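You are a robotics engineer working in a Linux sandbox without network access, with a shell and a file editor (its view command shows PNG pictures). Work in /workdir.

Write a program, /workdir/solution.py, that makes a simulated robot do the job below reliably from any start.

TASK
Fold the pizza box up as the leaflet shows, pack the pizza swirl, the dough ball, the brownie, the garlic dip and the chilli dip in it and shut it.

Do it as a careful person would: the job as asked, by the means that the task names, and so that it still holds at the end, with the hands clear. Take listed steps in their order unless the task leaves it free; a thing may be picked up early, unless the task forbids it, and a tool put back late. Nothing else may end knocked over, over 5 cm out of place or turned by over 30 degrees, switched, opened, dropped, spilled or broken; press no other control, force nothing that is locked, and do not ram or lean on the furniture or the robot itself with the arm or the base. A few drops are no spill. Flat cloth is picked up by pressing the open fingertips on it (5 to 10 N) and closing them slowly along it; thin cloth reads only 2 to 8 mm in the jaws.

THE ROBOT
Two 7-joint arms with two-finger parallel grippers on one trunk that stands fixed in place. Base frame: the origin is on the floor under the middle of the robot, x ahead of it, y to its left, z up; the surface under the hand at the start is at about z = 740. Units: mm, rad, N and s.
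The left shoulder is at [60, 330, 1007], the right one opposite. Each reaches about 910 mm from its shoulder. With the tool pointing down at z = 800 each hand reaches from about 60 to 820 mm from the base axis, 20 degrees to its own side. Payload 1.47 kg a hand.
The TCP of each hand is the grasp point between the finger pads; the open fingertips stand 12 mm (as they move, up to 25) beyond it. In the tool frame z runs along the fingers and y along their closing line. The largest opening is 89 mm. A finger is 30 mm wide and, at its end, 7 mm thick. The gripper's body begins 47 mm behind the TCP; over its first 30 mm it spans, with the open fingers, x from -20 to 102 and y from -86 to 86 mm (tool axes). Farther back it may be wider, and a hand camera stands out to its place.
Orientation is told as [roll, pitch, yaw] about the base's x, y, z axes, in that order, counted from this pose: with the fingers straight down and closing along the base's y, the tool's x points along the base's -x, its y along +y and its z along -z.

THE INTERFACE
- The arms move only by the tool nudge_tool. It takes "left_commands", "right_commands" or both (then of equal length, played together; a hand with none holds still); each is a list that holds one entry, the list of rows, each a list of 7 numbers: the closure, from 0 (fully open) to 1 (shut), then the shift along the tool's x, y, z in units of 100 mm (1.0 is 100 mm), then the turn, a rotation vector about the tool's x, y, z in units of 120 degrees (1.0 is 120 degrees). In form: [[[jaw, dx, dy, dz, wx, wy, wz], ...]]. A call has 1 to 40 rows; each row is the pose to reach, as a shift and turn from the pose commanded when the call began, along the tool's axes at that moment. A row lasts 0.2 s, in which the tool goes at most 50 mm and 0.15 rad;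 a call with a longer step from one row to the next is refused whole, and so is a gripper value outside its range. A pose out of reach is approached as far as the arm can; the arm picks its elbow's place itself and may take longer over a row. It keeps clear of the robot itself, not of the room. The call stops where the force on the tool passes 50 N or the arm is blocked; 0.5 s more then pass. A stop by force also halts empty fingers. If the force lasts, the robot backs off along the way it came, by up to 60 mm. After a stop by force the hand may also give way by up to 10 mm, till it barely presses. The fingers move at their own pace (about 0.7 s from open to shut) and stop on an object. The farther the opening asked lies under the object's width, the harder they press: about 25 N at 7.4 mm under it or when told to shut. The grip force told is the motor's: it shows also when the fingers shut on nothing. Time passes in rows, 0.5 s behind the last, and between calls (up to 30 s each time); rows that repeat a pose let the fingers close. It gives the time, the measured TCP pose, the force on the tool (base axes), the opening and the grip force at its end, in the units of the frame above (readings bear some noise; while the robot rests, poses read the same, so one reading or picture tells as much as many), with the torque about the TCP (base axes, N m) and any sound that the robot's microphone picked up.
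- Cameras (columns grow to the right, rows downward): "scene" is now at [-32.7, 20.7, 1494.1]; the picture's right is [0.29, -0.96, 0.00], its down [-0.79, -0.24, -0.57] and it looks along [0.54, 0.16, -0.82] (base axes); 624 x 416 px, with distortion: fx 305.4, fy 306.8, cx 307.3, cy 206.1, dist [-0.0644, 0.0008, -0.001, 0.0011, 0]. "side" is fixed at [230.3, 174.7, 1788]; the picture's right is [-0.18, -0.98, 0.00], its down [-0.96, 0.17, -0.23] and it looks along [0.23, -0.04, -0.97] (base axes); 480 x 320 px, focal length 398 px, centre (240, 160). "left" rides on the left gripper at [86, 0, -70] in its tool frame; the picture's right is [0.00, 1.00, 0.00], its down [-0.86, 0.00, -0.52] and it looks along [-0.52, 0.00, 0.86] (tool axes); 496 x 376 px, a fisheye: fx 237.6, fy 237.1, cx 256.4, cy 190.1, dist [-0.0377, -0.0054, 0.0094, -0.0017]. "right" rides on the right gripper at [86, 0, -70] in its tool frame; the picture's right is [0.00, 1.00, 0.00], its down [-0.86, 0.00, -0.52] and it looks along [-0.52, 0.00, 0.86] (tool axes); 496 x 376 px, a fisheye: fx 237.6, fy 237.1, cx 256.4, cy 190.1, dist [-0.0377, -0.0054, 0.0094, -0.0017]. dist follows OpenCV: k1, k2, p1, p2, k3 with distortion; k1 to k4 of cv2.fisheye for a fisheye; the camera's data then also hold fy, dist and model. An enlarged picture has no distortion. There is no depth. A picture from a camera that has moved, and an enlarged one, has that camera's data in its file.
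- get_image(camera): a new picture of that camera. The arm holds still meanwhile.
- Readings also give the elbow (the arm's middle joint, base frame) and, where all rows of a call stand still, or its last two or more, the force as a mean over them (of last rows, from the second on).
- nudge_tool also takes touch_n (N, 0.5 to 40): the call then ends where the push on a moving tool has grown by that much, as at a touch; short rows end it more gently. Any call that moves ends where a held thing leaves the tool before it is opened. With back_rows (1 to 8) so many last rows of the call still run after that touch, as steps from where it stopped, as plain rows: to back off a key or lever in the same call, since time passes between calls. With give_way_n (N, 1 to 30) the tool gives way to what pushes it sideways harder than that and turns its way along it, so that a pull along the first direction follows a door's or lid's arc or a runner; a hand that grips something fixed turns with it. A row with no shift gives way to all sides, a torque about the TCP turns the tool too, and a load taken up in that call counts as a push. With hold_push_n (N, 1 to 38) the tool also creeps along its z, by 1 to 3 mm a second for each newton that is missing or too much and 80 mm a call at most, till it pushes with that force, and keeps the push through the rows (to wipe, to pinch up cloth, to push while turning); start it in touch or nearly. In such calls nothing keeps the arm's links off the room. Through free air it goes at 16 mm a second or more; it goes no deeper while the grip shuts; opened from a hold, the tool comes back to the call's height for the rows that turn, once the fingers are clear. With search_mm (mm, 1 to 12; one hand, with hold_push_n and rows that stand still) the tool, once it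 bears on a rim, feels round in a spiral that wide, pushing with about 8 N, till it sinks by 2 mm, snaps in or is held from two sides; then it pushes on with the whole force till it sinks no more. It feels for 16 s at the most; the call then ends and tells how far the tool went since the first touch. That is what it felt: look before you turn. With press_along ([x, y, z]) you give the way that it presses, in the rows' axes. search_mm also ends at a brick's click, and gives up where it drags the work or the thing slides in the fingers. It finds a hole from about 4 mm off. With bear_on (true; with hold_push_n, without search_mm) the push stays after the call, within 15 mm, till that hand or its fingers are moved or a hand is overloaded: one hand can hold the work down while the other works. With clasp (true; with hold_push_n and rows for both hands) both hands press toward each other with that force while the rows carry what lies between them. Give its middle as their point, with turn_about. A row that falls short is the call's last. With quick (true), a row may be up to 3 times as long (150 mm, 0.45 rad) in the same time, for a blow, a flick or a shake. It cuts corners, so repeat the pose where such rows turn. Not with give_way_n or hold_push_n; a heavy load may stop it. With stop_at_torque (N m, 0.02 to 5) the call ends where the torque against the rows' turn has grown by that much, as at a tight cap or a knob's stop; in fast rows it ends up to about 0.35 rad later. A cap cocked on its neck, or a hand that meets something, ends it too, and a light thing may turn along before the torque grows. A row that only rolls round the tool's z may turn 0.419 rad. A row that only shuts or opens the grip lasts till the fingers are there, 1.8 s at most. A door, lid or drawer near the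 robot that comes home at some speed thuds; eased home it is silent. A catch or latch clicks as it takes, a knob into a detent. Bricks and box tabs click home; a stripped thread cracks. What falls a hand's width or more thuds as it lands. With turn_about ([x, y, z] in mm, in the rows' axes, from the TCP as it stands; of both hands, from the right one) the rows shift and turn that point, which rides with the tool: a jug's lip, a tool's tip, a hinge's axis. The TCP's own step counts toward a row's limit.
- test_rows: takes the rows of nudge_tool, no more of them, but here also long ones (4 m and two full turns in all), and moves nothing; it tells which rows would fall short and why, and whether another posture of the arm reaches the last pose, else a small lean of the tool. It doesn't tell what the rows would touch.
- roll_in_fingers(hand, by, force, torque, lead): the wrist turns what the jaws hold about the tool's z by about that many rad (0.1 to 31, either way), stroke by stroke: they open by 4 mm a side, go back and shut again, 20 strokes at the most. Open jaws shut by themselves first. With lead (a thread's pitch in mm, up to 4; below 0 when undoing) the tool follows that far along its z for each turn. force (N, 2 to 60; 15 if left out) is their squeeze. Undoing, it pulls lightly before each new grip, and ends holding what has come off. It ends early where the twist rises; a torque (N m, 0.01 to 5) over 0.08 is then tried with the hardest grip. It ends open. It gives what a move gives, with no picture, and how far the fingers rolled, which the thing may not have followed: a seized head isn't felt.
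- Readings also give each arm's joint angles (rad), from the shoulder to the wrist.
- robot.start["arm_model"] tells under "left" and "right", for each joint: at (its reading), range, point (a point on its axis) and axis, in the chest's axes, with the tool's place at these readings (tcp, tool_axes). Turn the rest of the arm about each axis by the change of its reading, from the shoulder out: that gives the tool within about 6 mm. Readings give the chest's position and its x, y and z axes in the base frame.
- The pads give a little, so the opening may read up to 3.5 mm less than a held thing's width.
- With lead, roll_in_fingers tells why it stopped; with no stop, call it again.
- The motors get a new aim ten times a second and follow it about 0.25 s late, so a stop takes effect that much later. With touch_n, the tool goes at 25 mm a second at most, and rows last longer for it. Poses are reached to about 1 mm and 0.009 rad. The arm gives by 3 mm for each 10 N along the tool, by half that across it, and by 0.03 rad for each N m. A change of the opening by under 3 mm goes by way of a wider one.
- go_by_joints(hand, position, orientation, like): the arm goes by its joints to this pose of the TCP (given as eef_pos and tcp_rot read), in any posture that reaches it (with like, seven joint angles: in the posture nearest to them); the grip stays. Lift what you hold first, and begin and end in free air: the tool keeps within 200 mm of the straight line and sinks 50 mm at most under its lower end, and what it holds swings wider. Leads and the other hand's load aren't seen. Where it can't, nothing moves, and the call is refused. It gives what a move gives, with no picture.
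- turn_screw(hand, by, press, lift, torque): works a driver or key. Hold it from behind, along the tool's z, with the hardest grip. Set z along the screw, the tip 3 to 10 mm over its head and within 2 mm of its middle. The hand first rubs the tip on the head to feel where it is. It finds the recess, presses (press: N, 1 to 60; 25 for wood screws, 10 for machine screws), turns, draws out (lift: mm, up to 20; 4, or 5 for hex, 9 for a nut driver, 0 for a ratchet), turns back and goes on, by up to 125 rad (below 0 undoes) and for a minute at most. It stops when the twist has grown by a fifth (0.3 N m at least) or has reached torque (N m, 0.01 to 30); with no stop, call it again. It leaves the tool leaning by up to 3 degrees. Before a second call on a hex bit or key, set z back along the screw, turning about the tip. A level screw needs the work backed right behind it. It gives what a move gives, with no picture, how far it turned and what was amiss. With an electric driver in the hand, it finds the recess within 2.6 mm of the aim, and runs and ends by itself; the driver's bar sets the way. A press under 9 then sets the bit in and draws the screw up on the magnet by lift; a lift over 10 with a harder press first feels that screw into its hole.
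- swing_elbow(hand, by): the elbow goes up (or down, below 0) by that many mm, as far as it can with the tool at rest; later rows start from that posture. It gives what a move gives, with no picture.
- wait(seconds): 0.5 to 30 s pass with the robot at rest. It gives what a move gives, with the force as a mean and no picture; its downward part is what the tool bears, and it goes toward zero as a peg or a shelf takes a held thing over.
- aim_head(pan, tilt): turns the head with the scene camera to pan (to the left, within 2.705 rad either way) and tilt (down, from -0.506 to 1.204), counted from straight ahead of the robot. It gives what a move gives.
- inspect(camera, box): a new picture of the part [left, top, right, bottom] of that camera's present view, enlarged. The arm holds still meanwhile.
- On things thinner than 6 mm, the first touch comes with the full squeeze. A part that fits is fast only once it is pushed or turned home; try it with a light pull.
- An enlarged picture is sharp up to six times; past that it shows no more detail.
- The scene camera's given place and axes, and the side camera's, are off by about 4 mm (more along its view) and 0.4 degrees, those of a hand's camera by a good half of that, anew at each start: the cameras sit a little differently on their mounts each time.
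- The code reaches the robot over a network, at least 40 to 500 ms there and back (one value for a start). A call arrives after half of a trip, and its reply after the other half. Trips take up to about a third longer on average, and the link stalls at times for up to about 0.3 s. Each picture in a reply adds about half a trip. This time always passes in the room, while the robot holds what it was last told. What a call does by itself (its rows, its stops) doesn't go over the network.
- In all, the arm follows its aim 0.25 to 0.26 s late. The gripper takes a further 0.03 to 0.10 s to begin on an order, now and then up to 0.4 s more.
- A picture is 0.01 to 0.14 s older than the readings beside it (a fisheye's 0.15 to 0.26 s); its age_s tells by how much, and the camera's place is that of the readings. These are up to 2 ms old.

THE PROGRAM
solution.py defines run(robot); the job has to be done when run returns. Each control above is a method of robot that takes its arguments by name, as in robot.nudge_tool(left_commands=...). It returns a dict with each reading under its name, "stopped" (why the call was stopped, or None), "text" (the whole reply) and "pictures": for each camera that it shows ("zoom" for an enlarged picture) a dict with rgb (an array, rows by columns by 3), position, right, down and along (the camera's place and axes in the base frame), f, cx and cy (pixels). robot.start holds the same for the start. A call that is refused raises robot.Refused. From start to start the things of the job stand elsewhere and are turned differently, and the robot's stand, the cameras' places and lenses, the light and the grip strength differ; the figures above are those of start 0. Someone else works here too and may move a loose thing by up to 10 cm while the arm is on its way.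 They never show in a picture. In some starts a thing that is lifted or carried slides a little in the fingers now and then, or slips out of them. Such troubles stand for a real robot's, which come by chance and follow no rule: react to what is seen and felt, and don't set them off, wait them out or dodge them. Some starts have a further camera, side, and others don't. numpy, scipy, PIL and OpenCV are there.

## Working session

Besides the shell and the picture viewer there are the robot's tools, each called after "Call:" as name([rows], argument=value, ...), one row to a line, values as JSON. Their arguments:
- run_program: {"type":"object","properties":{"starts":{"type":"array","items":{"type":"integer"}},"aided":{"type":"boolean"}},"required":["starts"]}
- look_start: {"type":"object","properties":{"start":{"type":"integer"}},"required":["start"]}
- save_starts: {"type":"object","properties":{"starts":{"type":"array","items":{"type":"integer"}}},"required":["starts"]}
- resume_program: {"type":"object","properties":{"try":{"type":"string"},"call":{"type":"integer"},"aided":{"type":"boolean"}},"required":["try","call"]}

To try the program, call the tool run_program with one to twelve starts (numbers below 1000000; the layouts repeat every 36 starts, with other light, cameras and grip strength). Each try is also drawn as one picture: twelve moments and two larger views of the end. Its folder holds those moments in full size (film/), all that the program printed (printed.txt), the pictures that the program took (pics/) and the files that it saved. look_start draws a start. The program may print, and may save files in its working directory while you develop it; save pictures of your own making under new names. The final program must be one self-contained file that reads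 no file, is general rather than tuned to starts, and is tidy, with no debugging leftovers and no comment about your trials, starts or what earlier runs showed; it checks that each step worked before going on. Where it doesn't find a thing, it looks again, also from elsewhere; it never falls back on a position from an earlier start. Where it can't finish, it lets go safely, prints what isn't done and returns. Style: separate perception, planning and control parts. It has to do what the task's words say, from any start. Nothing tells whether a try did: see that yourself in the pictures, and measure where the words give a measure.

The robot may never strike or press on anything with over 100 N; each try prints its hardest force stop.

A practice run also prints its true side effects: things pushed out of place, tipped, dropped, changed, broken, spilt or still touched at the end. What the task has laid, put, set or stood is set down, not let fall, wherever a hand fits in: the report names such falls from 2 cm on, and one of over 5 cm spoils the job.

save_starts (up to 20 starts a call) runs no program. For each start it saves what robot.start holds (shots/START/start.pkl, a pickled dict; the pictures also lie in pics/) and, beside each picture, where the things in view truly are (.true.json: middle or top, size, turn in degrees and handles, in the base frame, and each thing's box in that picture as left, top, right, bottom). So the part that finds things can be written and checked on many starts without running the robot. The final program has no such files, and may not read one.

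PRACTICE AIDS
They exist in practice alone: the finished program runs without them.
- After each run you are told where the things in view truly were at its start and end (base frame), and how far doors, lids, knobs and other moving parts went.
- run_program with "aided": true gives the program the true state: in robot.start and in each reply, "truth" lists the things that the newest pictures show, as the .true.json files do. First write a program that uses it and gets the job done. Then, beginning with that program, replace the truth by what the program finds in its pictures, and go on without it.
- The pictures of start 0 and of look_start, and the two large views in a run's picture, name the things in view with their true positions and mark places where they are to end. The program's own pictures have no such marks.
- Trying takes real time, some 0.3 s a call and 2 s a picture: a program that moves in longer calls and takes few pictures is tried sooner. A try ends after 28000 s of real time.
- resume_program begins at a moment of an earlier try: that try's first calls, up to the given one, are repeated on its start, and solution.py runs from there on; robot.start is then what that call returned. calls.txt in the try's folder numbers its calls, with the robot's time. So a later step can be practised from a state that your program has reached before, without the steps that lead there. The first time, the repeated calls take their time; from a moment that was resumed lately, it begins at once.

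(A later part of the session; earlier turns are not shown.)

```bash
cd /workdir; cat src/p4_job.py
```

```text
# =============================================================================================
# The job
# =============================================================================================

class Job:
    """The steps in the leaflet's order, each checked before the next begins."""

    def __init__(self, robot):
        self.robot = robot
        self.arms = {hand: ArmModel(robot.start, hand) for hand in HANDS}
        self.eyes = Eyes(robot, self.arms)
        self.hands = Hands(robot, self.arms, self.eyes)
        self.packed = []

    def steps(self):
        return [("find the blank", self.survey),
                ("slide the blank to where the tray can be folded", lambda: self.slide_box(TRAY_NEEDS)),
                ("fold up the side walls", self.fold_sides),
                ("fold in the ears", self.fold_ears),
                ("fold up the front wall and lock its tabs", self.fold_front),
                ("slide the box to where the lid can be folded", lambda: self.slide_box(LID_NEEDS)),
                ("fold up the back wall", self.fold_back),
                ("fold in the lid's wings and flap", self.fold_lid),
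                ("pack the food", self.pack),
                ("shut the lid", self.shut)]

    # ---- Looking ----

    def in_box_frame(self, point, yaw, lean=(0, 0), opening=0.0):
        """A pose given in base axes."""
        frame = self.eyes.frame
        return pose(frame.from_base(point), yaw - frame.yaw, vec(*lean, 0) @ frame.axes, opening)

    def survey(self):
        """Finds the blank, then views it with each hand from two opposite sides to calibrate the cameras."""
        eyes = self.eyes
        views = eyes.find_blank()
        for pan in (0.3, -0.3, 0.9):
            if views is None:
                self.robot.aim_head(pan=pan, tilt=0.95)
                views = eyes.find_blank()
        if views is None:
            raise Trouble("no flat pizza box is in sight")
        x, y = np.clip(eyes.frame.x - 30, 380, 520), np.clip(eyes.frame.y, 50, 220)
        for yaw in (-90, -180, -270):
            self.hands.move(rest=1, **{hand: [self.in_box_frame((x, y + dy, TABLE_Z + 210), yaw, opening=FULL_OPENING)]
                                       for hand, dy in (("left", 190), ("right", -230))})
            views += [eyes.view(camera) for camera in (HANDS + ("scene",))]
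        if not eyes.calibrate(views + eyes.box_views(())):
            raise Trouble("the pictures of the blank do not agree")

    def look(self):
        """Measures where the box is; if that fails, looks again with the hands raised."""
        hands = self.hands
        free = [hand for hand in HANDS if hand not in hands.pressing]
        views = self.eyes.locate(free, held=bool(hands.pressing))
        if views is None:
            hands.move(rest=1, **{hand: [changed(hands.aimed(hand), height=190)] for hand in free})
            views = self.eyes.locate()
        if views is None:
            raise Trouble("the box is not where it can be seen")
        return views

    def park(self, hand):
        """Puts a hand where it is out of the other's way and its camera sees the box."""
        self.hands.let_go(hand)
        spot = (-20, 250, 150) if hand == "left" else (-20, -300, 200)
        self.hands.travel(110, **{hand: pose(spot, -180, opening=self.hands.aim[hand][2])})

    # ---- Folding ----

    def slide_box(self, needs):
        eyes = self.eyes
        goal = choose_place(eyes.room, self.arms, needs, eyes.frame)
        for attempt in range(3):
            self.look()
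            if eyes.frame.gap(goal) < 8 + 4 * attempt:
                return
            self.hands.drag(drag_holds(eyes.room, eyes.frame, goal), goal)
            eyes.frame = goal
            self.hands.move(**{hand: [changed(self.hands.aimed(hand), height=100)] for hand in HANDS})
        self.look()
        if eyes.frame.gap(goal) > 40:
            raise Trouble("the blank does not slide")

    def hold(self, hand, spot, force):
        self.hands.travel(**{hand: changed(spot, shift=40 * Z)})
        self.hands.hold_down(hand, spot, force)

    def lift(self, crease, angles=(8, 20, 34, 48), force=13):
        """Gets a flat panel's edge off the table, pressing harder each time that it slips."""
        for factor in (1, 1.15, 1.3):
            self.look()
            if self.hands.lift_edge(crease, angles, force * factor):
                return
            now = self.hands.measured(crease.hand, crease.beside(0, 0)[7])
            self.hands.move(step=8, **{crease.hand: [changed(now, shift=6 * Z, opening=FOLD_OPENING),
                                                     crease.beside(10, max(now[2] + 10, 40), 6), crease.beside(10, 90, 6)]})
        raise Trouble(f"the {crease.name} does not come off the table")

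    def fold(self, crease, seconds):
        """Lifts a panel, bends it over and looks whether it stays up far enough."""
        if crease.name not in self.eyes.angles:
            self.lift(crease)
            self.hands.release_edge(crease)
        else:
            self.hands.travel(**{crease.hand: crease.beside(12, 25)})
        for extra in (0, 5, 8):
            resistance = self.hands.bend_over(crease, crease.over + extra, seconds)
            self.eyes.mark({crease.name: 0.66 * crease.over - 10})
            least, _ = self.eyes.angle_range(self.look(), crease.name)
            print('   fold', crease.name, round(resistance, 1), least, _)
            if resistance > 1:
                return
            self.hands.move(**{crease.hand: [crease.beside(10, 90), crease.beside(10, 20)]})
        raise Trouble(f"the {crease.name} does not stay up")

    def fold_sides(self):
        hands = self.hands
        hands.travel(left=FAR_SIDE.beside(8, 100, 6))
        self.hold("right", RIGHT_HOLDS_FLOOR, 32)
        self.fold(FAR_SIDE, 10)
        hands.let_go("right")
        hands.travel(right=NEAR_SIDE.beside(8, 90, 6))
        self.hold("left", LEFT_HOLDS_FLOOR, 32)
        self.fold(NEAR_SIDE, 10)

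    def fold_ear(self, hand, name):
        down, inward, out = ear_path(hand, 1 if "far" in name else -1, 1 if "front" in name else -1)
        self.hands.travel(85, **{hand: down[0]})
        self.hands.move(step=25, **{hand: down[1:]})
        self.hands.move(step=8, rest=2, **{hand: inward})
        self.hands.wait(5)
        resistance = np.linalg.norm(self.hands.force(hand, mean=True))
        self.hands.move(step=15, **{hand: out})
        self.eyes.mark({name: 88})
        print('   ear', name, round(resistance, 1), self.eyes.angle_range(self.look(), name))

    def fold_ears(self):
        hands = self.hands
        self.fold_ear("right", "near back ear")
        hands.let_go("left")
        hands.travel(left=pose((135, -40, 90), -180))
        self.hold("right", RIGHT_HOLDS_TRAY, 34)
        self.look()
        for name in ("far back ear", "far front ear", "near front ear"):
            self.fold_ear("left", name)

    def fold_front(self):
        hands, eyes = self.hands, self.eyes
        self.lift(INNER_WALL, (8, 20, 34, 46, 57))
        hands.release_edge(INNER_WALL)
        under, up, away = front_raise_path()
        hands.move(step=8, left=under)
        hands.move(step=8, rest=2, left=up)
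        hands.move(step=12, left=away)
        eyes.mark({"front wall": 42, "wall top": 10, "inner wall": 14})
        print('   front', eyes.angle_range(self.look(), "front wall"))
        catch, roll = front_roll_path()
        hands.move(step=8, rest=1, left=catch)
        hands.move(step=4, rest=3, left=roll)
        hands.move(step=10, left=[seat_pose(tilt, 19 + 0.2 * tilt, 11) for tilt in (12, 24, 36, 45)])
        hands.move(step=3, left=[seat_pose(45, 23, 11)])
        hands.move(rest=3, left=[seat_pose(45, 23, 6.5)])
        clicks = hands.clicks
        for height in range(20, -5, -3):
            hands.move(step=2, rest=1, left=[seat_pose(45, height, 6.5)])
            print('   seat', height, hands.measured('left')[[0,1,2,6]].round(1), hands.force('left').round(1), hands.clicks)
            if hands.clicks >= clicks + 2 or hands.force("left")[2] > 38:
                break
        hands.move(step=15, rest=1, left=[seat_pose(45, 30, 30), seat_pose(45, 34, 60)])
        hands.move(step=20, left=[pose((0, 100, 90), -180, (-20, 0), 60), pose((0, 190, 130), -180, (0, 0), 60)])
        eyes.mark({"front wall": 90, "wall top": 86, "inner wall": 94, "far side": 89, "near side": 89,
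                   "far front ear": 90, "near front ear": 90}, firm=True)
        print('   front', eyes.angle_range(self.look(), "front wall"))
        if hands.clicks == clicks:
            raise Trouble("the tabs did not click into their slots")
        self.park("right")

    def fold_back(self):
        """Raises the back wall by the lid, whose flap is first bent up enough for a pad to get under it."""
        hands, eyes, crease = self.hands, self.eyes, BACK_WALL
        hands.travel(right=FLAP.beside(8, 90, 6))
        self.hold("left", LEFT_HOLDS_LID, 36)
        self.lift(FLAP)
        hands.release_edge(FLAP)
        eyes.mark({"flap": 20})
        hands.let_go("left")
        self.hold("left", LEFT_HOLDS_TRAY, 24)
        self.look()
        hands.move(step=8, right=[FLAP.beside(9, 5), FLAP.beside(-5, 5), FLAP.beside(-10, 12), crease.behind(12)])
        hands.move(step=16, rest=10, right=crease.sweep(16, crease.over))
        eyes.mark({"back wall": 80, "lid": 30})
        print('   back', eyes.angle_range(self.look(), "back wall"))
        hands.move(step=20, right=crease.sweep(crease.over, 22) + [changed(crease.behind(22), shift=-45 * Y)])
        eyes.mark({"back wall": 22, "lid": 7})
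        print('   back', eyes.angle_range(self.look(), "back wall"))

    def lid_arc(self, angles):
        return [changed(LEFT_HOLDS_LID, BACK_HINGE + 148.5 * upright(180 - a) + 2 * upright(90 - a)) for a in angles]

    def fold_lid(self):
        hands, eyes = self.hands, self.eyes
        hands.let_go("left")
        hands.move(right=[changed(hands.aimed("right"), shift=-40 * Y, height=190)])
        hands.travel(125, left=self.lid_arc([55])[0])
        hands.move(step=8, left=self.lid_arc(range(45, 4, -8)))
        hands.hold_down("left", LEFT_HOLDS_LID, 36)
        tray = eyes.firm
        eyes.angles.update({"back wall": 0, "lid": 0})
        eyes.firm = ["lid", "far wing", "near wing"]
        self.fold(FAR_WING, 5)
        self.fold(FLAP, 2)
        self.fold(NEAR_WING, 5)
        hands.travel(right=pose((0, -430, 170), -180, (0, -20)))
        hands.let_go("left")
        hands.move(step=6, left=self.lid_arc(range(8, 50, 8)))
        self.park("left")
        eyes.angles.update({"back wall": 20, "lid": 5})
        eyes.firm = tray
        print('   back', eyes.angle_range(self.look(), "back wall"))

    # ---- Packing ----

    def spot_food(self, name):
        """Finds a food on the table and measures it from close above with the left hand's camera."""
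        eyes, hands, shoulder = self.eyes, self.hands, self.arms["left"].shoulder
        sighting = self.sightings.get(name)
        for lookout in ((430, 420), (600, 430), (450, 200), (450, 420)):
            if sighting:
                away = unit((sighting.point - shoulder) * (1, 1, 0))
                point = (sighting.point - 55 * away) * (1, 1, 0) + (TABLE_Z + 110) * Z
                yaw = np.degrees(np.arctan2(away[1], away[0])) - 180
                hands.travel(left=self.in_box_frame(point, yaw, reaching_lean(point, shoulder), 70))
                hands.move(rest=1, left=[hands.aimed("left")])
                close = find_food([eyes.view("left")], eyes.tints, name, sighting.point, 40)
                if close:
                    self.sightings[name] = close
                    return close
            hands.travel(left=self.in_box_frame((*lookout, TABLE_Z + 190), -180, opening=FULL_OPENING))
            hands.move(rest=1, left=[hands.aimed("left")])
            sighting = find_food([eyes.view("left"), eyes.view("scene")], eyes.tints, name, vec(520, 380), 400)
        raise Trouble(f"the {name} is not to be seen")

    def pick(self, name):
        """Takes hold of a food. Gives the grasp and how high the fingertips are over its underside, or None."""
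        hands = self.hands
        sighting = self.spot_food(name)
        others = [(s.point, FOODS[n].length / 2) for n, s in self.sightings.items() if n != name]
        grasp = choose_grasp(name, sighting, self.arms["left"].shoulder, others)
        down = self.in_box_frame(sighting.point, grasp.yaw, grasp.lean, grasp.width + 20)
        hands.travel(70, left=changed(down, height=46))
        touched = hands.move(step=4, touch=2.5, left=[changed(down, height=-2)])
        ground = hands.measured("left")[2]
        print('   pick', name, sighting.point.round(1), round(sighting.score,2), sighting.yaw, grasp, touched, round(ground, 1))
        if ground > BOARD + 9:
            return None
        grip = changed(down, height=ground + 6)
        hands.move(left=[grip])
        for squeeze in (3.5, 9):
            hands.move(step=5, rest=3, left=[changed(grip, opening=grasp.width - squeeze)])
            print('     grip', hands.opening('left'), hands.reading["left_finger_force"], hands.force('left').round(1))
            if hands.reading["left_finger_force"] > 5:
                return grasp
        hands.move(left=[grip])
        return None

    def pack_one(self, name):
        hands = self.hands
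        grasp = self.pick(name)
        if grasp is None:
            return False
        grip = hands.aimed("left")
        lean = turn(Z, -180 - grasp.yaw)[:2, :2] @ grasp.lean
        hands.carrying = True
        try:
            hands.move(step=10, left=[changed(grip, shift=15 * Z)])
            hands.move(step=25, left=[changed(grip, height=CARRY_HEIGHT)])
            self.look()
            slot = pose((*SLOTS[name], CARRY_HEIGHT), -180, lean, grip[6])
            hands.move(step=25, left=[slot])
            hands.move(step=12, left=[changed(slot, height=26)])
            touched = hands.move(step=2, touch=2, left=[changed(slot, height=1)])
        except Slipped:
            return False
        finally:
            hands.carrying = False
        down = hands.measured("left")
        print('     place', touched, down[:3].round(1), hands.force('left').round(1))
        hands.move(step=3, rest=2, left=[changed(slot, height=down[2] + 0.5, opening=down[6] + 8)])
        hands.move(step=15, left=[changed(hands.aimed("left"), height=CARRY_HEIGHT)])
        return True

    def pack(self):
        eyes = self.eyes
        views = [eyes.view("left"), eyes.view("scene")]
        self.sightings = {n: s for n in FOODS if (s := find_food(views, eyes.tints, n, vec(520, 450), 330))}
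        for name in FOODS:
            if not any(self.pack_one(name) for _ in range(4)):
                raise Trouble(f"the {name} could not be put in the box")
            self.sightings.pop(name)
            self.packed.append(name)
        self.hands.travel(left=pose((-55, 0, 130), -180, opening=FULL_OPENING))
        views = self.look()
        for name in FOODS:
            s = find_food(views[1:2], eyes.tints, name, eyes.frame.origin, 95, CARD)
            print('   in box', name, s and (eyes.frame.from_base(s.point).round(), round(s.score, 2)))

    # ---- Shutting ----

    def shut(self):
        hands, eyes = self.hands, self.eyes
        hands.travel(left=pose((0, 135, 90), -180, (0, 45)))
        least, most = eyes.angle_range(self.look(), "back wall", 80)
        print('   lid', least, most)
        hands.move(step=15, left=[pose((0, 115, 38), -180, (0, 60)), pose((0, 102.5, 38), -180, (0, 60))])
        start = max(least - 4, 8)
        entry = under_lid(start, min(60, 15 + 2 * start))
        hands.travel(170, right=changed(entry, shift=-45 * Y + 10 * Z))
        hands.move(step=15, right=[entry] + [under_lid(a, min(60, 15 + 2 * a)) for a in np.linspace(start + 8, 90, 9)])
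        hands.move(step=10, rest=1, right=LID_LOWERING)
        hands.move(step=15, left=[pose((0, 125, 38), -180, (0, 60)), pose((0, 150, 125), -180, (0, 50), 30)])
        hands.move(step=15, left=[changed(on_flap(25, 62, 23, 50), shift=(0, 12, 12))])
        hands.move(step=4, rest=1, left=FLAP_TUCKING)
        print('   tuck', hands.force('left').round(1), hands.force('right').round(1))
        hands.move(step=6, right=LID_FOLLOWING)
        hands.move(step=8, left=[front_pose((0, 105, 78), 34, 55), front_pose((0, 115, 110), 34, 40)])
        press = pose((0, 66, 100), -180, (0, 20))
        hands.move(step=12, left=[press])
        touched = hands.move(step=4, touch=6, rest=2, left=[changed(press, height=57)])
        print('   press', touched, hands.measured('left')[:3].round(1), hands.force('left').round(1))
        hands.move(step=15, right=[pad_pose((0, -115, 35), -Y, -180, 43, 85), pad_pose((0, -220, 160), -Y, -180, 20, 85)])
        hands.move(step=20, left=[changed(press, height=110), pose((0, 210, 150), -180, opening=FULL_OPENING)])
        eyes.mark({"back wall": 89, "lid": 91, "flap": 88, "far wing": 95, "near wing": 95})
        views = self.look()
        print('   shut', eyes.angle_range(views, "lid", 100), eyes.angle_range(views, "flap", 100))

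    def withdraw(self):
        self.hands.let_go(*HANDS)


def run(robot):
    job = Job(robot)
    steps = job.steps()
    for i, (name, step) in enumerate(steps):
        try:
            step()
        except (Trouble, robot.Refused) as trouble:
            print(f"Could not {name}: {trouble}")
            print("Not done: " + "; ".join(name for name, _ in steps[i:]))
            job.withdraw()
            return
    print("The box is folded, packed and shut.")
```

```bash
cd /workdir; cat src/p1_see.py
```

```text
# =============================================================================================
# Perception
# =============================================================================================

class View:
    """One picture with its camera. `mounts` holds each camera's estimated mounting error."""

    def __init__(self, camera, picture, reading, arms, mounts):
        self.camera, self.data, self.mounts = camera, picture, mounts
        self.rgb = cv2.GaussianBlur(picture["rgb"].astype(np.float32), (0, 0), 0.7)
        self.warmth = (self.rgb[..., 0] - self.rgb[..., 2]) / (self.rgb.sum(-1) + 15)
        self.axes = np.array([picture[k] for k in ("right", "down", "along")], float)
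        self.position = vec(*picture["position"])
        self.capsules = [c[:3] for c in robot_capsules(arms, reading) if c[3] != camera]

    def rays(self, points):
        error = self.mounts[self.camera]
        return ((points - self.position) @ self.axes.T - error[:3]) @ turn(error[3:], 1)

    def project(self, points):
        x, y, z = np.moveaxis(self.rays(points), -1, 0)
        data = self.data
        if data.get("model") == "fisheye":
            r = np.maximum(np.hypot(x, y), 1e-9)
            t = np.minimum(np.arctan2(r, z), 1.5)
            scale = t * (1 + sum(k * t ** (2 * i + 2) for i, k in enumerate(data["dist"]))) / r
            u, v = x * scale, y * scale
        else:
            u, v = np.clip(x / np.maximum(z, 1), -1.8, 1.8), np.clip(y / np.maximum(z, 1), -1.8, 1.8)
            if "dist" in data:
                k1, k2, p1, p2, k3 = data["dist"]
                r2 = u * u + v * v
                radial = 1 + k1 * r2 + k2 * r2 ** 2 + k3 * r2 ** 3
                u, v = (u * radial + 2 * p1 * u * v + p2 * (r2 + 2 * u * u),
                        v * radial + p1 * (r2 + 2 * v * v) + 2 * p2 * u * v)
        return np.stack([data["f"] * u + data["cx"], data.get("fy", data["f"]) * v + data["cy"]], -1)

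    def pixels_per_mm(self, points):
        return self.data["f"] / np.linalg.norm(points - self.position, axis=-1)

    def sees(self, points):
        """Which points lie in the picture and are not hidden by the robot."""
        size = np.array(self.rgb.shape[1::-1])
        pixels = self.project(points)
        ok = np.all((pixels > 3) & (pixels < size - 4), -1)
        if self.data.get("model") == "fisheye":
            ok &= unit(self.rays(points))[..., 2] > cos(58)
        sight = points - self.position
        length = np.linalg.norm(sight, axis=-1)
        sight = sight / length[..., None]
        for a, b, radius in self.capsules:
            for centre in np.linspace(a, b, int(2 * np.linalg.norm(b - a) / radius) + 2) - self.position:
                depth = np.clip(sight @ centre, 0, length)
                ok &= centre @ centre - 2 * depth * (sight @ centre) + depth ** 2 > radius ** 2
        return ok

    @staticmethod
    def sample(image, pixels):
        grid = pixels.astype(np.float32).reshape(len(pixels), -1, 2)
        values = cv2.remap(image, grid, None, cv2.INTER_LINEAR, borderMode=cv2.BORDER_REPLICATE)
        return values.reshape(pixels.shape[:-1] + image.shape[2:])

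    def cardness(self, frame):
        """A picture that is 1 on brown card and 0 on grey things, scaled by the levels near the box."""
        points = frame.to_base(np.mgrid[-200:200:8, -380:260:8, 2:3].reshape(3, -1).T)
        warmth = self.sample(self.warmth, self.project(points))[self.sees(points)]
        if len(warmth) < 50:
            return np.zeros_like(self.warmth)
        grey = np.percentile(self.warmth[self.rgb.sum(-1) > 100], 10)
        brown = grey + 0.18
        for _ in range(3):
            warm = warmth > (grey + brown) / 2
            grey = np.median(warmth[~warm]) if (~warm).sum() > 20 else grey
            brown = np.median(warmth[warm]) if warm.sum() > 20 else brown
        return (self.warmth - grey) / max(brown - grey, 0.12)

    def colours(self, points):
        """log(R/B), log(R/G) and the log of the brightness at these points."""
        r, g, b = np.moveaxis(np.log(self.sample(self.rgb, self.project(points)) + 4), -1, 0)
        return np.stack([r - b, r - g, (r + g + b) / 3], -1)

    def silhouette(self, frame, angles, names):
        mask, places = np.zeros(self.warmth.shape, np.uint8), folded(angles)
        for name in names:
            for height in (0, CARD):
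                pixels = self.project(frame.to_base(placed(places, name, PANELS[name].rim + height * Z)))
                cv2.fillPoly(mask, [np.round(pixels * 8).astype(np.int32)], 255, shift=3)
        return mask


def table_grid(xs, ys, height):
    """Base-frame points of a level grid; rows run along x."""
    return np.stack(np.broadcast_arrays(xs[:, None], ys[None, :], TABLE_Z + height), -1).astype(float)


def search_box(views, angles, guess, yaws, radius):
    """Coarse pose of the box: its shadow on the table plane is matched to where the card shows."""
    step, half = 4.0, 420
    xs = guess.x + np.arange(-half - radius, half + radius + 1, step)
    ys = guess.y + np.arange(-half - radius, half + radius + 1, step)
    grid, places = table_grid(xs, ys, CARD), folded(angles)
    evidence = [((2 * np.clip(v.sample(v.cardness(guess), v.project(grid)), 0, 1) - 1) * v.sees(grid)).astype(np.float32)
                for v in views]
    best = (-np.inf, guess)
    for yaw in yaws:
        frame, score = Frame(guess.x, guess.y, yaw), 0
        for view, seen in zip(views, evidence):
            shape = np.zeros((int(2 * half / step) + 1,) * 2, np.float32)
            for name, panel in PANELS.items():
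                points = frame.to_base(placed(places, name, panel.rim + CARD * Z))
                drop = np.maximum(view.position[2] - points[:, 2:], 20)
                shadow = view.position + (points - view.position) * (view.position[2] - TABLE_Z - CARD) / drop
                cells = (shadow - frame.origin + half)[:, 1::-1] / step
                cv2.fillPoly(shape, [np.round(cells).astype(np.int32)], 1)
            score = score + cv2.matchTemplate(seen, 2 * shape - cv2.dilate(shape, np.ones((11, 11))), cv2.TM_CCORR)
        i, j = np.unravel_index(np.argmax(score), score.shape)
        if score[i, j] > best[0]:
            best = (score[i, j], Frame(xs[i] + half, ys[j] + half, yaw))
    return best[1]


Edges = namedtuple("Edges", "view points normals pixels weights expected")


def match_edges(view, frame, angles, firm, gate):
    """Finds in the picture the outline of the firm panels, within `gate` mm of where it is expected."""
    places, cardness = folded(angles), view.cardness(frame)
    low, high, outer, ahead = (np.concatenate([placed(places, n, offset(PANELS[n])) for n in firm]) for offset in (
        lambda p: p.rim, lambda p: p.rim + CARD * Z, lambda p: p.rim + p.normal,
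        lambda p: p.rim + np.cross(Z, p.normal)))
    at_low, at_high, at_outer, at_ahead = (view.project(frame.to_base(p)) for p in (low, high, outer, ahead))
    normals = unit(at_ahead - at_low)[:, ::-1] * (1, -1)
    normals *= np.sign(np.sum(normals * (at_outer - at_low), 1))[:, None]
    upper = (np.sum(normals * (at_high - at_low), 1) > 0)[:, None]
    points, pixels = np.where(upper, high, low), np.where(upper, at_high, at_low)
    scale = view.pixels_per_mm(frame.to_base(points))
    span = np.maximum(2.5 * scale, 2.0)

    def along(image, offsets):
        return view.sample(image, pixels[:, None] + normals[:, None] * offsets[..., None])

    loose = view.silhouette(frame, angles, [n for n in PANELS if n not in firm])
    clear = view.sample(cv2.distanceTransform(255 - loose, cv2.DIST_L2, 3), pixels) > 10 * scale
    keep = along(view.silhouette(frame, angles, firm), span[:, None] * vec(0.7, 1.5, 3)).max(1) < 128
    keep &= clear & view.sees(frame.to_base(points))
    offsets = np.maximum(gate * scale, 1.5)[:, None] * np.linspace(-1, 1, 25)
    level = along(cardness, offsets) - 0.5
    falls = (level[:, :-1] > 0) & (level[:, 1:] <= 0)
    falls &= (along(cardness, offsets - span[:, None]) > 0.65)[:, :-1]
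    falls &= (along(cardness, offsets + span[:, None]) < 0.35)[:, 1:]
    i, k = np.arange(len(points)), np.argmin(np.where(falls, np.abs(offsets[:, :-1]), np.inf), 1)
    share = level[i, k] / np.maximum(level[i, k] - level[i, k + 1], 1e-6)
    found = pixels + normals * (offsets[i, k] + share * (offsets[i, k + 1] - offsets[i, k]))[:, None]
    ok = keep & falls.any(1)
    return Edges(view, points[ok], normals[ok], found[ok], 1 / np.hypot(0.4, 0.5 * scale[ok]), keep.sum())


def fit_box(views, angles, firm, guess, calibrate=False):
    """The pose that lays the model's outline on the pictures' edges, or None where they don't bear it out.

    With `calibrate`, the mounting errors of the cameras are fitted along with it.
    """
    mounts = views[0].mounts
    cameras = sorted({v.camera for v in views}) if calibrate else []
    spread = np.concatenate([[30, 30, 10]] + [vec(3, 3, 3, 0.3, 0.3, 0.3) * (0.6 if c in HANDS else 1) for c in cameras])
    prior = np.r_[guess.x, guess.y, guess.yaw, np.zeros(6 * len(cameras))]
    values = np.concatenate([prior[:3]] + [mounts[c] for c in cameras])

    def misfit(trial, matches):
        for i, camera in enumerate(cameras):
            mounts[camera] = trial[3 + 6 * i:9 + 6 * i]
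        frame = Frame(*trial[:3])
        errors = np.concatenate([np.sum((m.view.project(frame.to_base(m.points)) - m.pixels) * m.normals, 1) * m.weights
                                 for m in matches])
        return np.r_[errors / (1 + errors ** 2 / 2) ** 0.25 / 3, (trial - prior) / spread]

    for gate in (14, 8, 4, 2.5):
        matches = [match_edges(v, Frame(*values[:3]), angles, firm, gate) for v in views]
        result = least_squares(misfit, values, args=(matches,), x_scale=spread, max_nfev=12)
        values = result.x
    misfit(values, matches)
    doubt = np.sqrt(np.diag(np.linalg.inv(result.jac[:, :3].T @ result.jac[:, :3])))
    share = sum(len(m.points) for m in matches) / max(1, sum(m.expected for m in matches))
    return Frame(*values[:3]) if share > 0.45 and max(doubt[0], doubt[1], 3 * doubt[2]) < 1.0 else None


def possible_angles(views, frame, angles, name, candidates):
    """The candidate angles at which a panel would not cover anything that shows as bare table."""
    pictures = [v.cardness(frame) for v in views]
    bare = []
    for angle in candidates:
        places = folded({**angles, name: angle})
        parts = [name] if "side" in name else [n for n in carried_by(name) if "wing" not in n or n == name]
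        points = frame.to_base(np.concatenate([placed(places, n, PANELS[n].face) for n in parts]))
        misses = np.any([(v.sample(c, v.project(points)) < 0.3) & v.sees(points) for v, c in zip(views, pictures)], 0)
        bare.append(misses.mean())
    return candidates[np.array(bare) < min(bare) + 0.02]


def blur(image, sigma):
    return cv2.GaussianBlur(image, (0, 0), sigma)


def ramp(values, zero, one):
    return np.clip((values - zero) / (one - zero), 0, 1)


def flat_depth(frame, points):
    """How deep points of the table lie inside the flat blank's outline; negative outside."""
    cell, corner = 2.0, vec(-200, -430)
    mask = np.zeros((200, 350), np.uint8)
    for panel in PANELS.values():
        cv2.fillPoly(mask, [np.round((panel.outline - corner)[:, ::-1] / cell).astype(np.int32)], 1)
    mask = cv2.morphologyEx(mask, cv2.MORPH_CLOSE, np.ones((5, 5)))
    depth = cv2.distanceTransform(mask, cv2.DIST_L2, 3) - cv2.distanceTransform(1 - mask, cv2.DIST_L2, 3)
    return cell * View.sample(depth, (frame.from_base(points)[..., :2] - corner)[..., ::-1] / cell)


def table_tints(views, frame):
    """For each camera, the colour of the bare table around the flat blank."""
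    points = frame.to_base(np.mgrid[-190:190:5, -400:240:5, 0:1].reshape(3, -1).T)
    points = points[np.abs(flat_depth(frame, points) + 20) < 14]
    return {camera: np.median(np.concatenate([v.colours(points)[v.sees(points)] for v in views if v.camera == camera]), 0)
            for camera in {v.camera for v in views}}


class Room:
    """The table's near edge and what stands on the table, seen while the blank lies flat."""

    CELL = 4.0

    def __init__(self, views, frame, tints):
        self.xs, self.ys = np.arange(80, 1000, self.CELL), np.arange(-600, 800, self.CELL)
        grid = table_grid(self.xs, self.ys, 0)
        depth = flat_depth(frame, grid)
        seen = [cv2.erode(v.sees(grid).astype(np.uint8), np.ones((3, 3))) > 0 for v in views]
        colours = [blur(v.colours(grid) - tints[v.camera], 0.8) for v in views]
        self.edge, self.slope = self.find_edge(seen, colours, depth, frame)
        plain, odd = np.zeros(depth.shape), np.zeros(depth.shape)
        for visible, colour in zip(seen, colours):
            table = np.hypot(colour[..., 0], colour[..., 1]) < 0.045
            card = np.hypot(colour[..., 0] - 0.52, colour[..., 1] - 0.2) < 0.12
            between = (np.abs(colour[..., 1] - 0.385 * colour[..., 0]) < 0.03) & (colour[..., 0] < 0.6)
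            usual = np.where(np.abs(depth) < 9, between, np.where(depth > 0, card, table))
            plain += visible & usual
            odd += visible & ~usual
        blocked = ((odd > 1.5 * plain) & (self.inland(grid) > 12)).astype(np.uint8)
        blocked = cv2.morphologyEx(blocked, cv2.MORPH_OPEN, np.ones((4, 4)))
        self.blocked = cv2.morphologyEx(blocked, cv2.MORPH_CLOSE, np.ones((7, 7)))
        self.distance = self.CELL * (cv2.distanceTransform(1 - self.blocked, cv2.DIST_L2, 5)
                                     - cv2.distanceTransform(self.blocked, cv2.DIST_L2, 5))

    def find_edge(self, seen, colours, depth, frame):
        """The farthest long line short of the blank's middle at which the picture turns from dark to light."""
        usable = [visible & (depth < -8) for visible in seen]
        rise = sum(ok * np.clip(np.gradient(c[..., 2], axis=0), 0, 0.08) for ok, c in zip(usable, colours))
        rise = (rise / np.maximum(sum(usable), 1)).astype(np.float32)
        slopes, starts = np.linspace(-0.2, 0.2, 41), np.arange(100, frame.x - 20, 2.0)
        rows = (starts[:, None, None] + slopes[:, None] * self.ys - self.xs[0]) / self.CELL
        score = View.sample(rise, np.stack(np.broadcast_arrays(np.arange(len(self.ys)), rows), -1)).sum(-1)
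        slope = np.argmax(score.max(0))
        line = score[:, slope]
        peaks = (line > 0.5 * line.max()) & (line >= np.roll(line, 1)) & (line >= np.roll(line, -1))
        return starts[peaks][-1], slopes[slope]

    def inland(self, points):
        """How far points lie beyond the table's near edge."""
        return points[..., 0] - self.edge - self.slope * points[..., 1]

    def clearance(self, points):
        """How far points lie from the nearest thing on the table."""
        i = np.clip(np.round((points[..., 0] - self.xs[0]) / self.CELL).astype(int), 0, len(self.xs) - 1)
        j = np.clip(np.round((points[..., 1] - self.ys[0]) / self.CELL).astype(int), 0, len(self.ys) - 1)
        return self.distance[i, j]


Sighting = namedtuple("Sighting", "point yaw score")


def food_likeness(name, colour, cell):
    """How much each pixel looks like the top of this food, or like the rim of this dip."""
    if name in ("pizza swirl", "dough ball"):
        colour = blur(colour, 2 / cell)
    warm, red, light = np.moveaxis(colour, -1, 0)
    redder_than_card = red - 0.385 * warm
    if name == "pizza swirl":
        return ramp(warm, 0.62, 0.85) * ramp(red, 0.28, 0.36)
    if name == "dough ball":
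        return ramp(warm, 0.54, 0.66) * ramp(redder_than_card, 0.025, -0.005) * ramp(red, 0.17, 0.21)
    if name == "brownie":
        return ramp(redder_than_card, 0.03, 0.07) * ramp(light - blur(light, 40 / cell), -0.15, -0.4)
    return ramp(-red, 0.02, 0.14) if name == "garlic dip" else ramp(redder_than_card, 0.06, 0.2)


def food_pattern(name, yaw, cell):
    """A filter that adds up what belongs to the food and takes off what lies beside it."""
    food = FOODS[name]
    x, y = cell * np.mgrid[-int(44 / cell):int(44 / cell) + 1, -int(44 / cell):int(44 / cell) + 1]
    beyond = np.hypot(x, y) - food.length / 2
    if name == "brownie":
        beyond = np.maximum(abs(x * cos(yaw) + y * sin(yaw)) - food.length / 2,
                            abs(y * cos(yaw) - x * sin(yaw)) - food.width / 2)
    own = ramp(beyond, 0, -2) * (ramp(beyond, -7, -5) if "dip" in name else 1)
    beside = ramp(beyond, -1, 1) * (beyond < 8) + ((beyond < -9) if "dip" in name else 0)
    return (own / own.sum() - beside / beside.sum()).astype(np.float32)


def find_food(views, tints, name, around, radius, ground=BOARD):
    """The best sighting of a food within `radius` of a base-frame point, or None."""
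    cell, food = 1.0 if radius < 100 else 2.0, FOODS[name]
    xs, ys = (c + np.arange(-radius - 45, radius + 46, cell) for c in around[:2])
    grid = table_grid(xs, ys, ground + food.height * (1 if "dip" in name else 0.55))
    likeness, weight = 0, 1e-6
    for view in views:
        sharpness = view.sees(grid) * view.pixels_per_mm(grid) ** 2
        likeness = likeness + sharpness * food_likeness(name, view.colours(grid) - tints[view.camera], cell)
        weight = weight + sharpness
    likeness = (likeness / weight).astype(np.float32)
    best = None
    for yaw in (range(0, 180, 3 if radius < 100 else 15) if name == "brownie" else [0]):
        score = cv2.filter2D(likeness, -1, food_pattern(name, yaw, cell), borderType=cv2.BORDER_CONSTANT)
        score[np.hypot(grid[..., 0] - around[0], grid[..., 1] - around[1]) > radius] = 0
        i, j = np.unravel_index(np.argmax(score), score.shape)
        if score[i, j] > (best.score if best else 0.42):
            best = Sighting(grid[i, j], yaw, score[i, j])
    return best


class Eyes:
    """Takes the pictures and keeps track of the box: its pose and the angles of its creases."""

    def __init__(self, robot, arms):
        self.robot, self.arms, self.reading = robot, arms, robot.start
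        self.mounts = {camera: np.zeros(6) for camera in ("scene",) + HANDS}
        self.frame, self.angles, self.firm = Frame(450, 100, 0), {}, list(PANELS)
        self.tints, self.room, self.scene = {}, None, None

    def view(self, camera):
        picture = self.robot.get_image(camera=camera)["pictures"][camera]
        view = View(camera, picture, self.reading, self.arms, self.mounts)
        if camera == "scene":
            self.scene = view
        return view

    def close_up(self, points):
        """An enlarged scene picture that holds these base-frame points."""
        size = np.array(self.scene.rgb.shape[1::-1])
        pixels = self.scene.project(points)
        half = size / 2 * np.clip(np.max(np.ptp(pixels, axis=0) / size) * 1.15, 0.17, 1)
        middle = np.clip((pixels.min(0) + pixels.max(0)) / 2, half, size - half)
        reply = self.robot.inspect(camera="scene", box=[int(v) for v in np.r_[middle - half, middle + half]])
        return View("scene", reply["pictures"]["zoom"], self.reading, self.arms, self.mounts)

    def box_views(self, hands=HANDS):
        places = folded(self.angles)
        outline = np.concatenate([placed(places, name, PANELS[name].rim) for name in self.firm])
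        return [self.close_up(self.frame.to_base(outline))] + [self.view(hand) for hand in hands]

    def find_blank(self):
        """Searches the table for the flat blank; tells whether it was found."""
        views = [self.view(camera) for camera in self.mounts]
        guess = search_box(views, {}, self.frame, np.arange(-88, 89, 4), 360)
        frame = fit_box(views, {}, self.firm, guess, calibrate=True)
        self.frame = frame or self.frame
        return views if frame else None

    def calibrate(self, views):
        """Fits the cameras' mounts to pictures of the flat blank, and maps the table around it."""
        frame = fit_box(views, {}, self.firm, self.frame, calibrate=True)
        if frame:
            self.frame, self.tints = frame, table_tints(views, frame)
            self.room = Room(views, frame, self.tints)
        return frame is not None

    def locate(self, cameras=HANDS, held=False):
        """Measures the box's pose anew and gives the pictures.

        A box that is held down keeps its pose if too little of it shows. A free one is searched for; None if in vain.
        """
        views = self.box_views(cameras)
        frame = fit_box(views, self.angles, self.firm, self.frame)
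        if held and (frame is None or frame.gap(self.frame) > 25):
            return views
        if frame is None:
            wide = [self.view("scene")] + views[1:]
            guess = search_box(wide, self.angles, self.frame, self.frame.yaw + np.arange(-42, 43, 3), 140)
            frame = fit_box(wide, self.angles, self.firm, guess)
        self.frame = frame or self.frame
        return views if frame else None

    def angle_range(self, views, name, highest=130):
        """The least and the greatest angle at which the pictures allow a panel to stand."""
        allowed = possible_angles(views, self.frame, self.angles, name, np.arange(0, highest + 1, 2))
        return allowed.min(), allowed.max()

    def mark(self, angles, firm=False):
        """Notes new angles of creases, and whether those panels stand exactly enough to measure the box by."""
        self.angles.update(angles)
        moved = [n for name in angles for n in carried_by(name)]
        self.firm = [n for n in self.firm if n not in moved] + (list(angles) if firm else [])
```

```bash
cd /workdir/runs; for s in 3 6 13 21 27 32; do echo "=== $s"; grep -v '^== ' 051_start$s/calls_log.txt | tail -8 | cut -c1-330; done
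```

```text
=== 3
33 t=47 slide_box>drag>touch_down | L n9 [-0.1 10.8  4.1] y-180 l[ 0. 15.] w0.0 F[0.2 0.9 0.2] 
      ! stopped in row 6 (left hand): the force on the tool changed by as much as was asked; the commanded pose now lies on the row's line, as far along as the tool got
34 t=48 slide_box>drag>touch_down | L(still) n0 [-0.2 10.9  4.1] y-180 l[ 0. 15.] w0.0 F[-0.8  0.7  0.4] | R n1 [  -0.  -241.3   12.7] y-180 l[ 0. -8.] w0.1 F[ 1.   0.6 -0.5] 
35 t=49 slide_box>drag>touch_down | L(still) n0 [-0.2 10.9  4.1] y-180 l[ 0. 15.] w0.0 F[-1.4 -0.1  0.7] | R n9 [  -0.2 -239.9    3.7] y-180 l[ 0. -8.] w0.1 F[ 0.  -0.2  1.1] 
      ! stopped in row 6 (right hand): the force on the tool changed by as much as was asked; the commanded pose now lies on the row's line, as far along as the tool got
36 t=51 slide_box>drag | L n11 [ 2.  10.3  4.1] y-182 l[ 1. 15.] w0.0 F[-0.6 -1.1  2.2] | R n11 [  -4.2 -239.6    3.7] y-182 l[-1. -8.] w0.1 F[-1.  -0.   1.4] 
      ! stopped in row 6 (left hand): the force on the tool passed its limit at 50 N (the readings are from after the stop); the commanded pose is now the measured one
40 t=53 withdraw>let_go | L n3 [ 1.6 11.7 12. ] y-182 l[ 1. 15.] w0.0 F[-0.3 -0.2 -1.2] | R n3 [  -3.6 -239.7   11.6] y-182 l[-1. -8.] w0.1 F[-0.1 -0.5 -0.2] 
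=== 6
22 t=34 slide_box>drag>touch_down | L n9 [ 0.7 10.2  4.2] y-180 l[-0. 15.] w0.0 F[0.5 0.1 0.9] 
      ! stopped in row 6 (left hand): the force on the tool changed by as much as was asked; the commanded pose now lies on the row's line, as far along as the tool got
23 t=35 slide_box>drag>touch_down | L(still) n0 [ 0.5 10.   4.2] y-180 l[-0. 15.] w0.0 F[ 0.3 -0.2  0. ] | R n1 [  -0.2 -240.     9.8] y-180 l[ 0. -8.] w0.2 F[ 0.  0. -1.] 
24 t=37 slide_box>drag>touch_down | L(still) n0 [ 0.6 10.1  4.3] y-180 l[-0. 15.] w0.0 F[0.8 0.3 0.6] | R n8 [   0.3 -240.7    3.7] y-180 l[ 0. -8.] w0.2 F[-0.6  0.3  0.2] 
      ! stopped in row 5 (right hand): the force on the tool changed by as much as was asked; the commanded pose now lies on the row's line, as far along as the tool got
25 t=39 slide_box>drag | L n21 [5.6 8.4 4.4] y-180 l[-0. 15.] w0.0 F[-1.3 -0.9  3.3] | R n21 [   2.8 -241.8    3.6] y-180 l[-0. -8.] w0.2 F[-0.6 -0.2  1.7] 
      ! stopped in row 6 (left hand): the force on the tool passed its limit at 50 N (the readings are from after the stop); the commanded pose is now the measured one
29 t=41 withdraw>let_go | L n3 [ 5.3  8.8 11.4] y-180 l[-0. 15.] w0.0 F[0.1 0.  0.4] | R n3 [   3.4 -241.6   11.5] y-180 l[-0. -8.] w0.2 F[-0.5 -0.6 -0.3] 
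=== 13
22 t=32 slide_box>drag>touch_down | L n8 [0.8 9.6 4.2] y-180 l[ 0. 15.] w0.0 F[-1.   1.1  1.1] 
      ! stopped in row 6 (left hand): the force on the tool changed by as much as was asked; the commanded pose now lies on the row's line, as far along as the tool got
23 t=33 slide_box>drag>touch_down | L(still) n0 [0.9 9.4 4.2] y-180 l[ 0. 15.] w0.0 F[ 0.3 -0.7 -0.3] | R n1 [   0.7 -240.    10.6] y-180 l[-0. -8.] w0.0 F[ 1.1 -0.7  0.7] 
24 t=35 slide_box>drag>touch_down | L(still) n0 [0.9 9.6 4.3] y-180 l[ 0. 15.] w0.0 F[ 0.2 -0.1  0.3] | R n8 [   0.5 -240.1    4.6] y-180 l[-0. -8.] w0.0 F[0.  0.3 1.3] 
      ! stopped in row 5 (right hand): the force on the tool changed by as much as was asked; the commanded pose now lies on the row's line, as far along as the tool got
25 t=37 slide_box>drag | L n20 [ 0.7 23.5  4.4] y-179 l[-0. 15.] w0.0 F[ 0.3 -0.4  1.2] | R n20 [   5.4 -228.6    4.7] y-179 l[ 0. -8.] w0.0 F[-0.3  0.3  1.2] k3=1 Fw=2
      ! stopped in row 7 (left hand): the force on the tool passed its limit at 50 N (the readings are from after the stop); the commanded pose is now the measured one
29 t=39 withdraw>let_go | L n3 [ 0.7 22.9 12.9] y-179 l[-0. 15.] w0.0 F[ 0.4  0.2 -0.1] | R n3 [   5.  -228.8   13.4] y-179 l[-0. -8.] w0.0 F[0.5 0.2 0.6] k2=1 k3=1 Fw=1
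=== 21
22 t=40 slide_box>drag>touch_down | L n8 [ 1.3 10.1  4.1] y-180 l[-0. 15.] w0.4 F[-0.3  1.5  0.9] 
      ! stopped in row 6 (left hand): the force on the tool changed by as much as was asked; the commanded pose now lies on the row's line, as far along as the tool got
23 t=40 slide_box>drag>touch_down | L(still) n0 [ 1.2 10.   4.3] y-180 l[-0. 15.] w0.4 F[0.2 0.6 0.4] | R n1 [   0.8 -238.7   12.6] y-180 l[-0. -8.] w0.0 F[0.4 1.1 0.4] 
24 t=43 slide_box>drag>touch_down | L(still) n0 [ 0.5 10.   4.1] y-180 l[-0. 15.] w0.4 F[-1.7 -0.3  1. ] | R n9 [   0.6 -240.5    4.2] y-180 l[-0. -8.] w0.0 F[0.2 1.1 0.9] k3=1
      ! stopped in row 6 (right hand): the force on the tool changed by as much as was asked; the commanded pose now lies on the row's line, as far along as the tool got
25 t=45 slide_box>drag | L n20 [-0.1 11.6  4.5] y-181 l[-0. 15.] w0.4 F[-2.4  1.   4.6] | R n20 [  -1.5 -239.     4.1] y-181 l[-1. -8.] w0.0 F[0.9 0.6 1.1] k3=1
      ! stopped in row 5 (left hand): the force on the tool passed its limit at 50 N (the readings are from after the stop); the commanded pose is now the measured one
29 t=48 withdraw>let_go | L n3 [-0.5 11.3 12.7] y-181 l[-0. 15.] w0.4 F[ 0.2 -0.2  0.3] | R n3 [  -0.9 -239.4   13. ] y-181 l[-1. -8.] w0.0 F[-1.1  0.7  0.3] k3=1
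=== 27
22 t=34 slide_box>drag>touch_down | L n8 [0.2 9.9 4. ] y-180 l[ 0. 15.] w0.0 F[0.3 0.5 1.1] 
      ! stopped in row 6 (left hand): the force on the tool changed by as much as was asked; the commanded pose now lies on the row's line, as far along as the tool got
23 t=34 slide_box>drag>touch_down | L(still) n0 [0.2 9.9 4.1] y-180 l[-0. 15.] w0.0 F[-0.2  0.7  1.6] | R n1 [   0.  -239.7   12.5] y-180 l[ 0. -8.] w0.2 F[0.4 0.1 0.3] 
24 t=36 slide_box>drag>touch_down | L(still) n0 [0.3 9.9 4.1] y-180 l[-0. 15.] w0.0 F[ 0.1  0.2 -0.2] | R n9 [  -0.6 -239.7    4.1] y-180 l[ 0. -8.] w0.2 F[-0.4 -0.2  0.8] k3=1
      ! stopped in row 6 (right hand): the force on the tool changed by as much as was asked; the commanded pose now lies on the row's line, as far along as the tool got
25 t=38 slide_box>drag | L n20 [ 1.4 16.   4.4] y-182 l[ 0. 15.] w0.0 F[0.1 1.3 3.3] | R n20 [  -7.5 -236.4    4.3] y-182 l[-1. -8.] w0.2 F[-0.7  0.1  2.4] k3=1
      ! stopped in row 7 (left hand): the force on the tool passed its limit at 50 N (the readings are from after the stop); the commanded pose is now the measured one
29 t=40 withdraw>let_go | L n3 [ 1.8 14.6 12.1] y-182 l[ 0. 15.] w0.0 F[0.1 0.  0.5] | R n3 [  -7.  -235.5   12.6] y-182 l[-1. -8.] w0.2 F[ 0.9 -0.3  1.4] k3=1
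=== 32
22 t=31 slide_box>drag>touch_down | L n8 [ 0.2 10.1  4.1] y-180 l[-0. 15.] w0.0 F[-0.4  0.2 -0.1] 
      ! stopped in row 5 (left hand): the force on the tool changed by as much as was asked; the commanded pose now lies on the row's line, as far along as the tool got
23 t=32 slide_box>drag>touch_down | L(still) n0 [ 0.1 10.2  4.1] y-180 l[-0. 15.] w0.0 F[ 0.3 -0.3  1.2] | R n1 [  -0.4 -238.1   10.3] y-180 l[ 0. -8.] w0.0 F[ 0.2 -0.2  0.6] 
24 t=34 slide_box>drag>touch_down | L(still) n0 [ 0.2 10.2  4.1] y-180 l[-0. 15.] w0.0 F[-0.4  0.7  0.3] | R n8 [   0.3 -239.1    4.7] y-180 l[ 0. -8.] w0.0 F[0.2 0.2 1.3] 
      ! stopped in row 6 (right hand): the force on the tool changed by as much as was asked; the commanded pose now lies on the row's line, as far along as the tool got
25 t=37 slide_box>drag | L n21 [-31.   35.2   4.6] y-183 l[ 0. 15.] w0.0 F[-1.5  1.   3.2] | R n21 [ -43.7 -214.9    4.7] y-183 l[-1. -8.] w0.0 F[-0.4 -0.2  1.5] Fs=1 Ns=1 k2=1 k3=1
      ! stopped in row 12 (left hand): the force on the tool passed its limit at 50 N (the readings are from after the stop); the commanded pose is now the measured one
29 t=39 withdraw>let_go | L n3 [-30.3  35.3  12.7] y-183 l[ 0. 15.] w0.0 F[-0.3 -0.9  0.5] | R n3 [ -44.2 -215.2   11.9] y-183 l[-1. -8.] w0.0 F[ 0.6 -0.1  0.6] Fs=1 Ns=1 k2=2
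```

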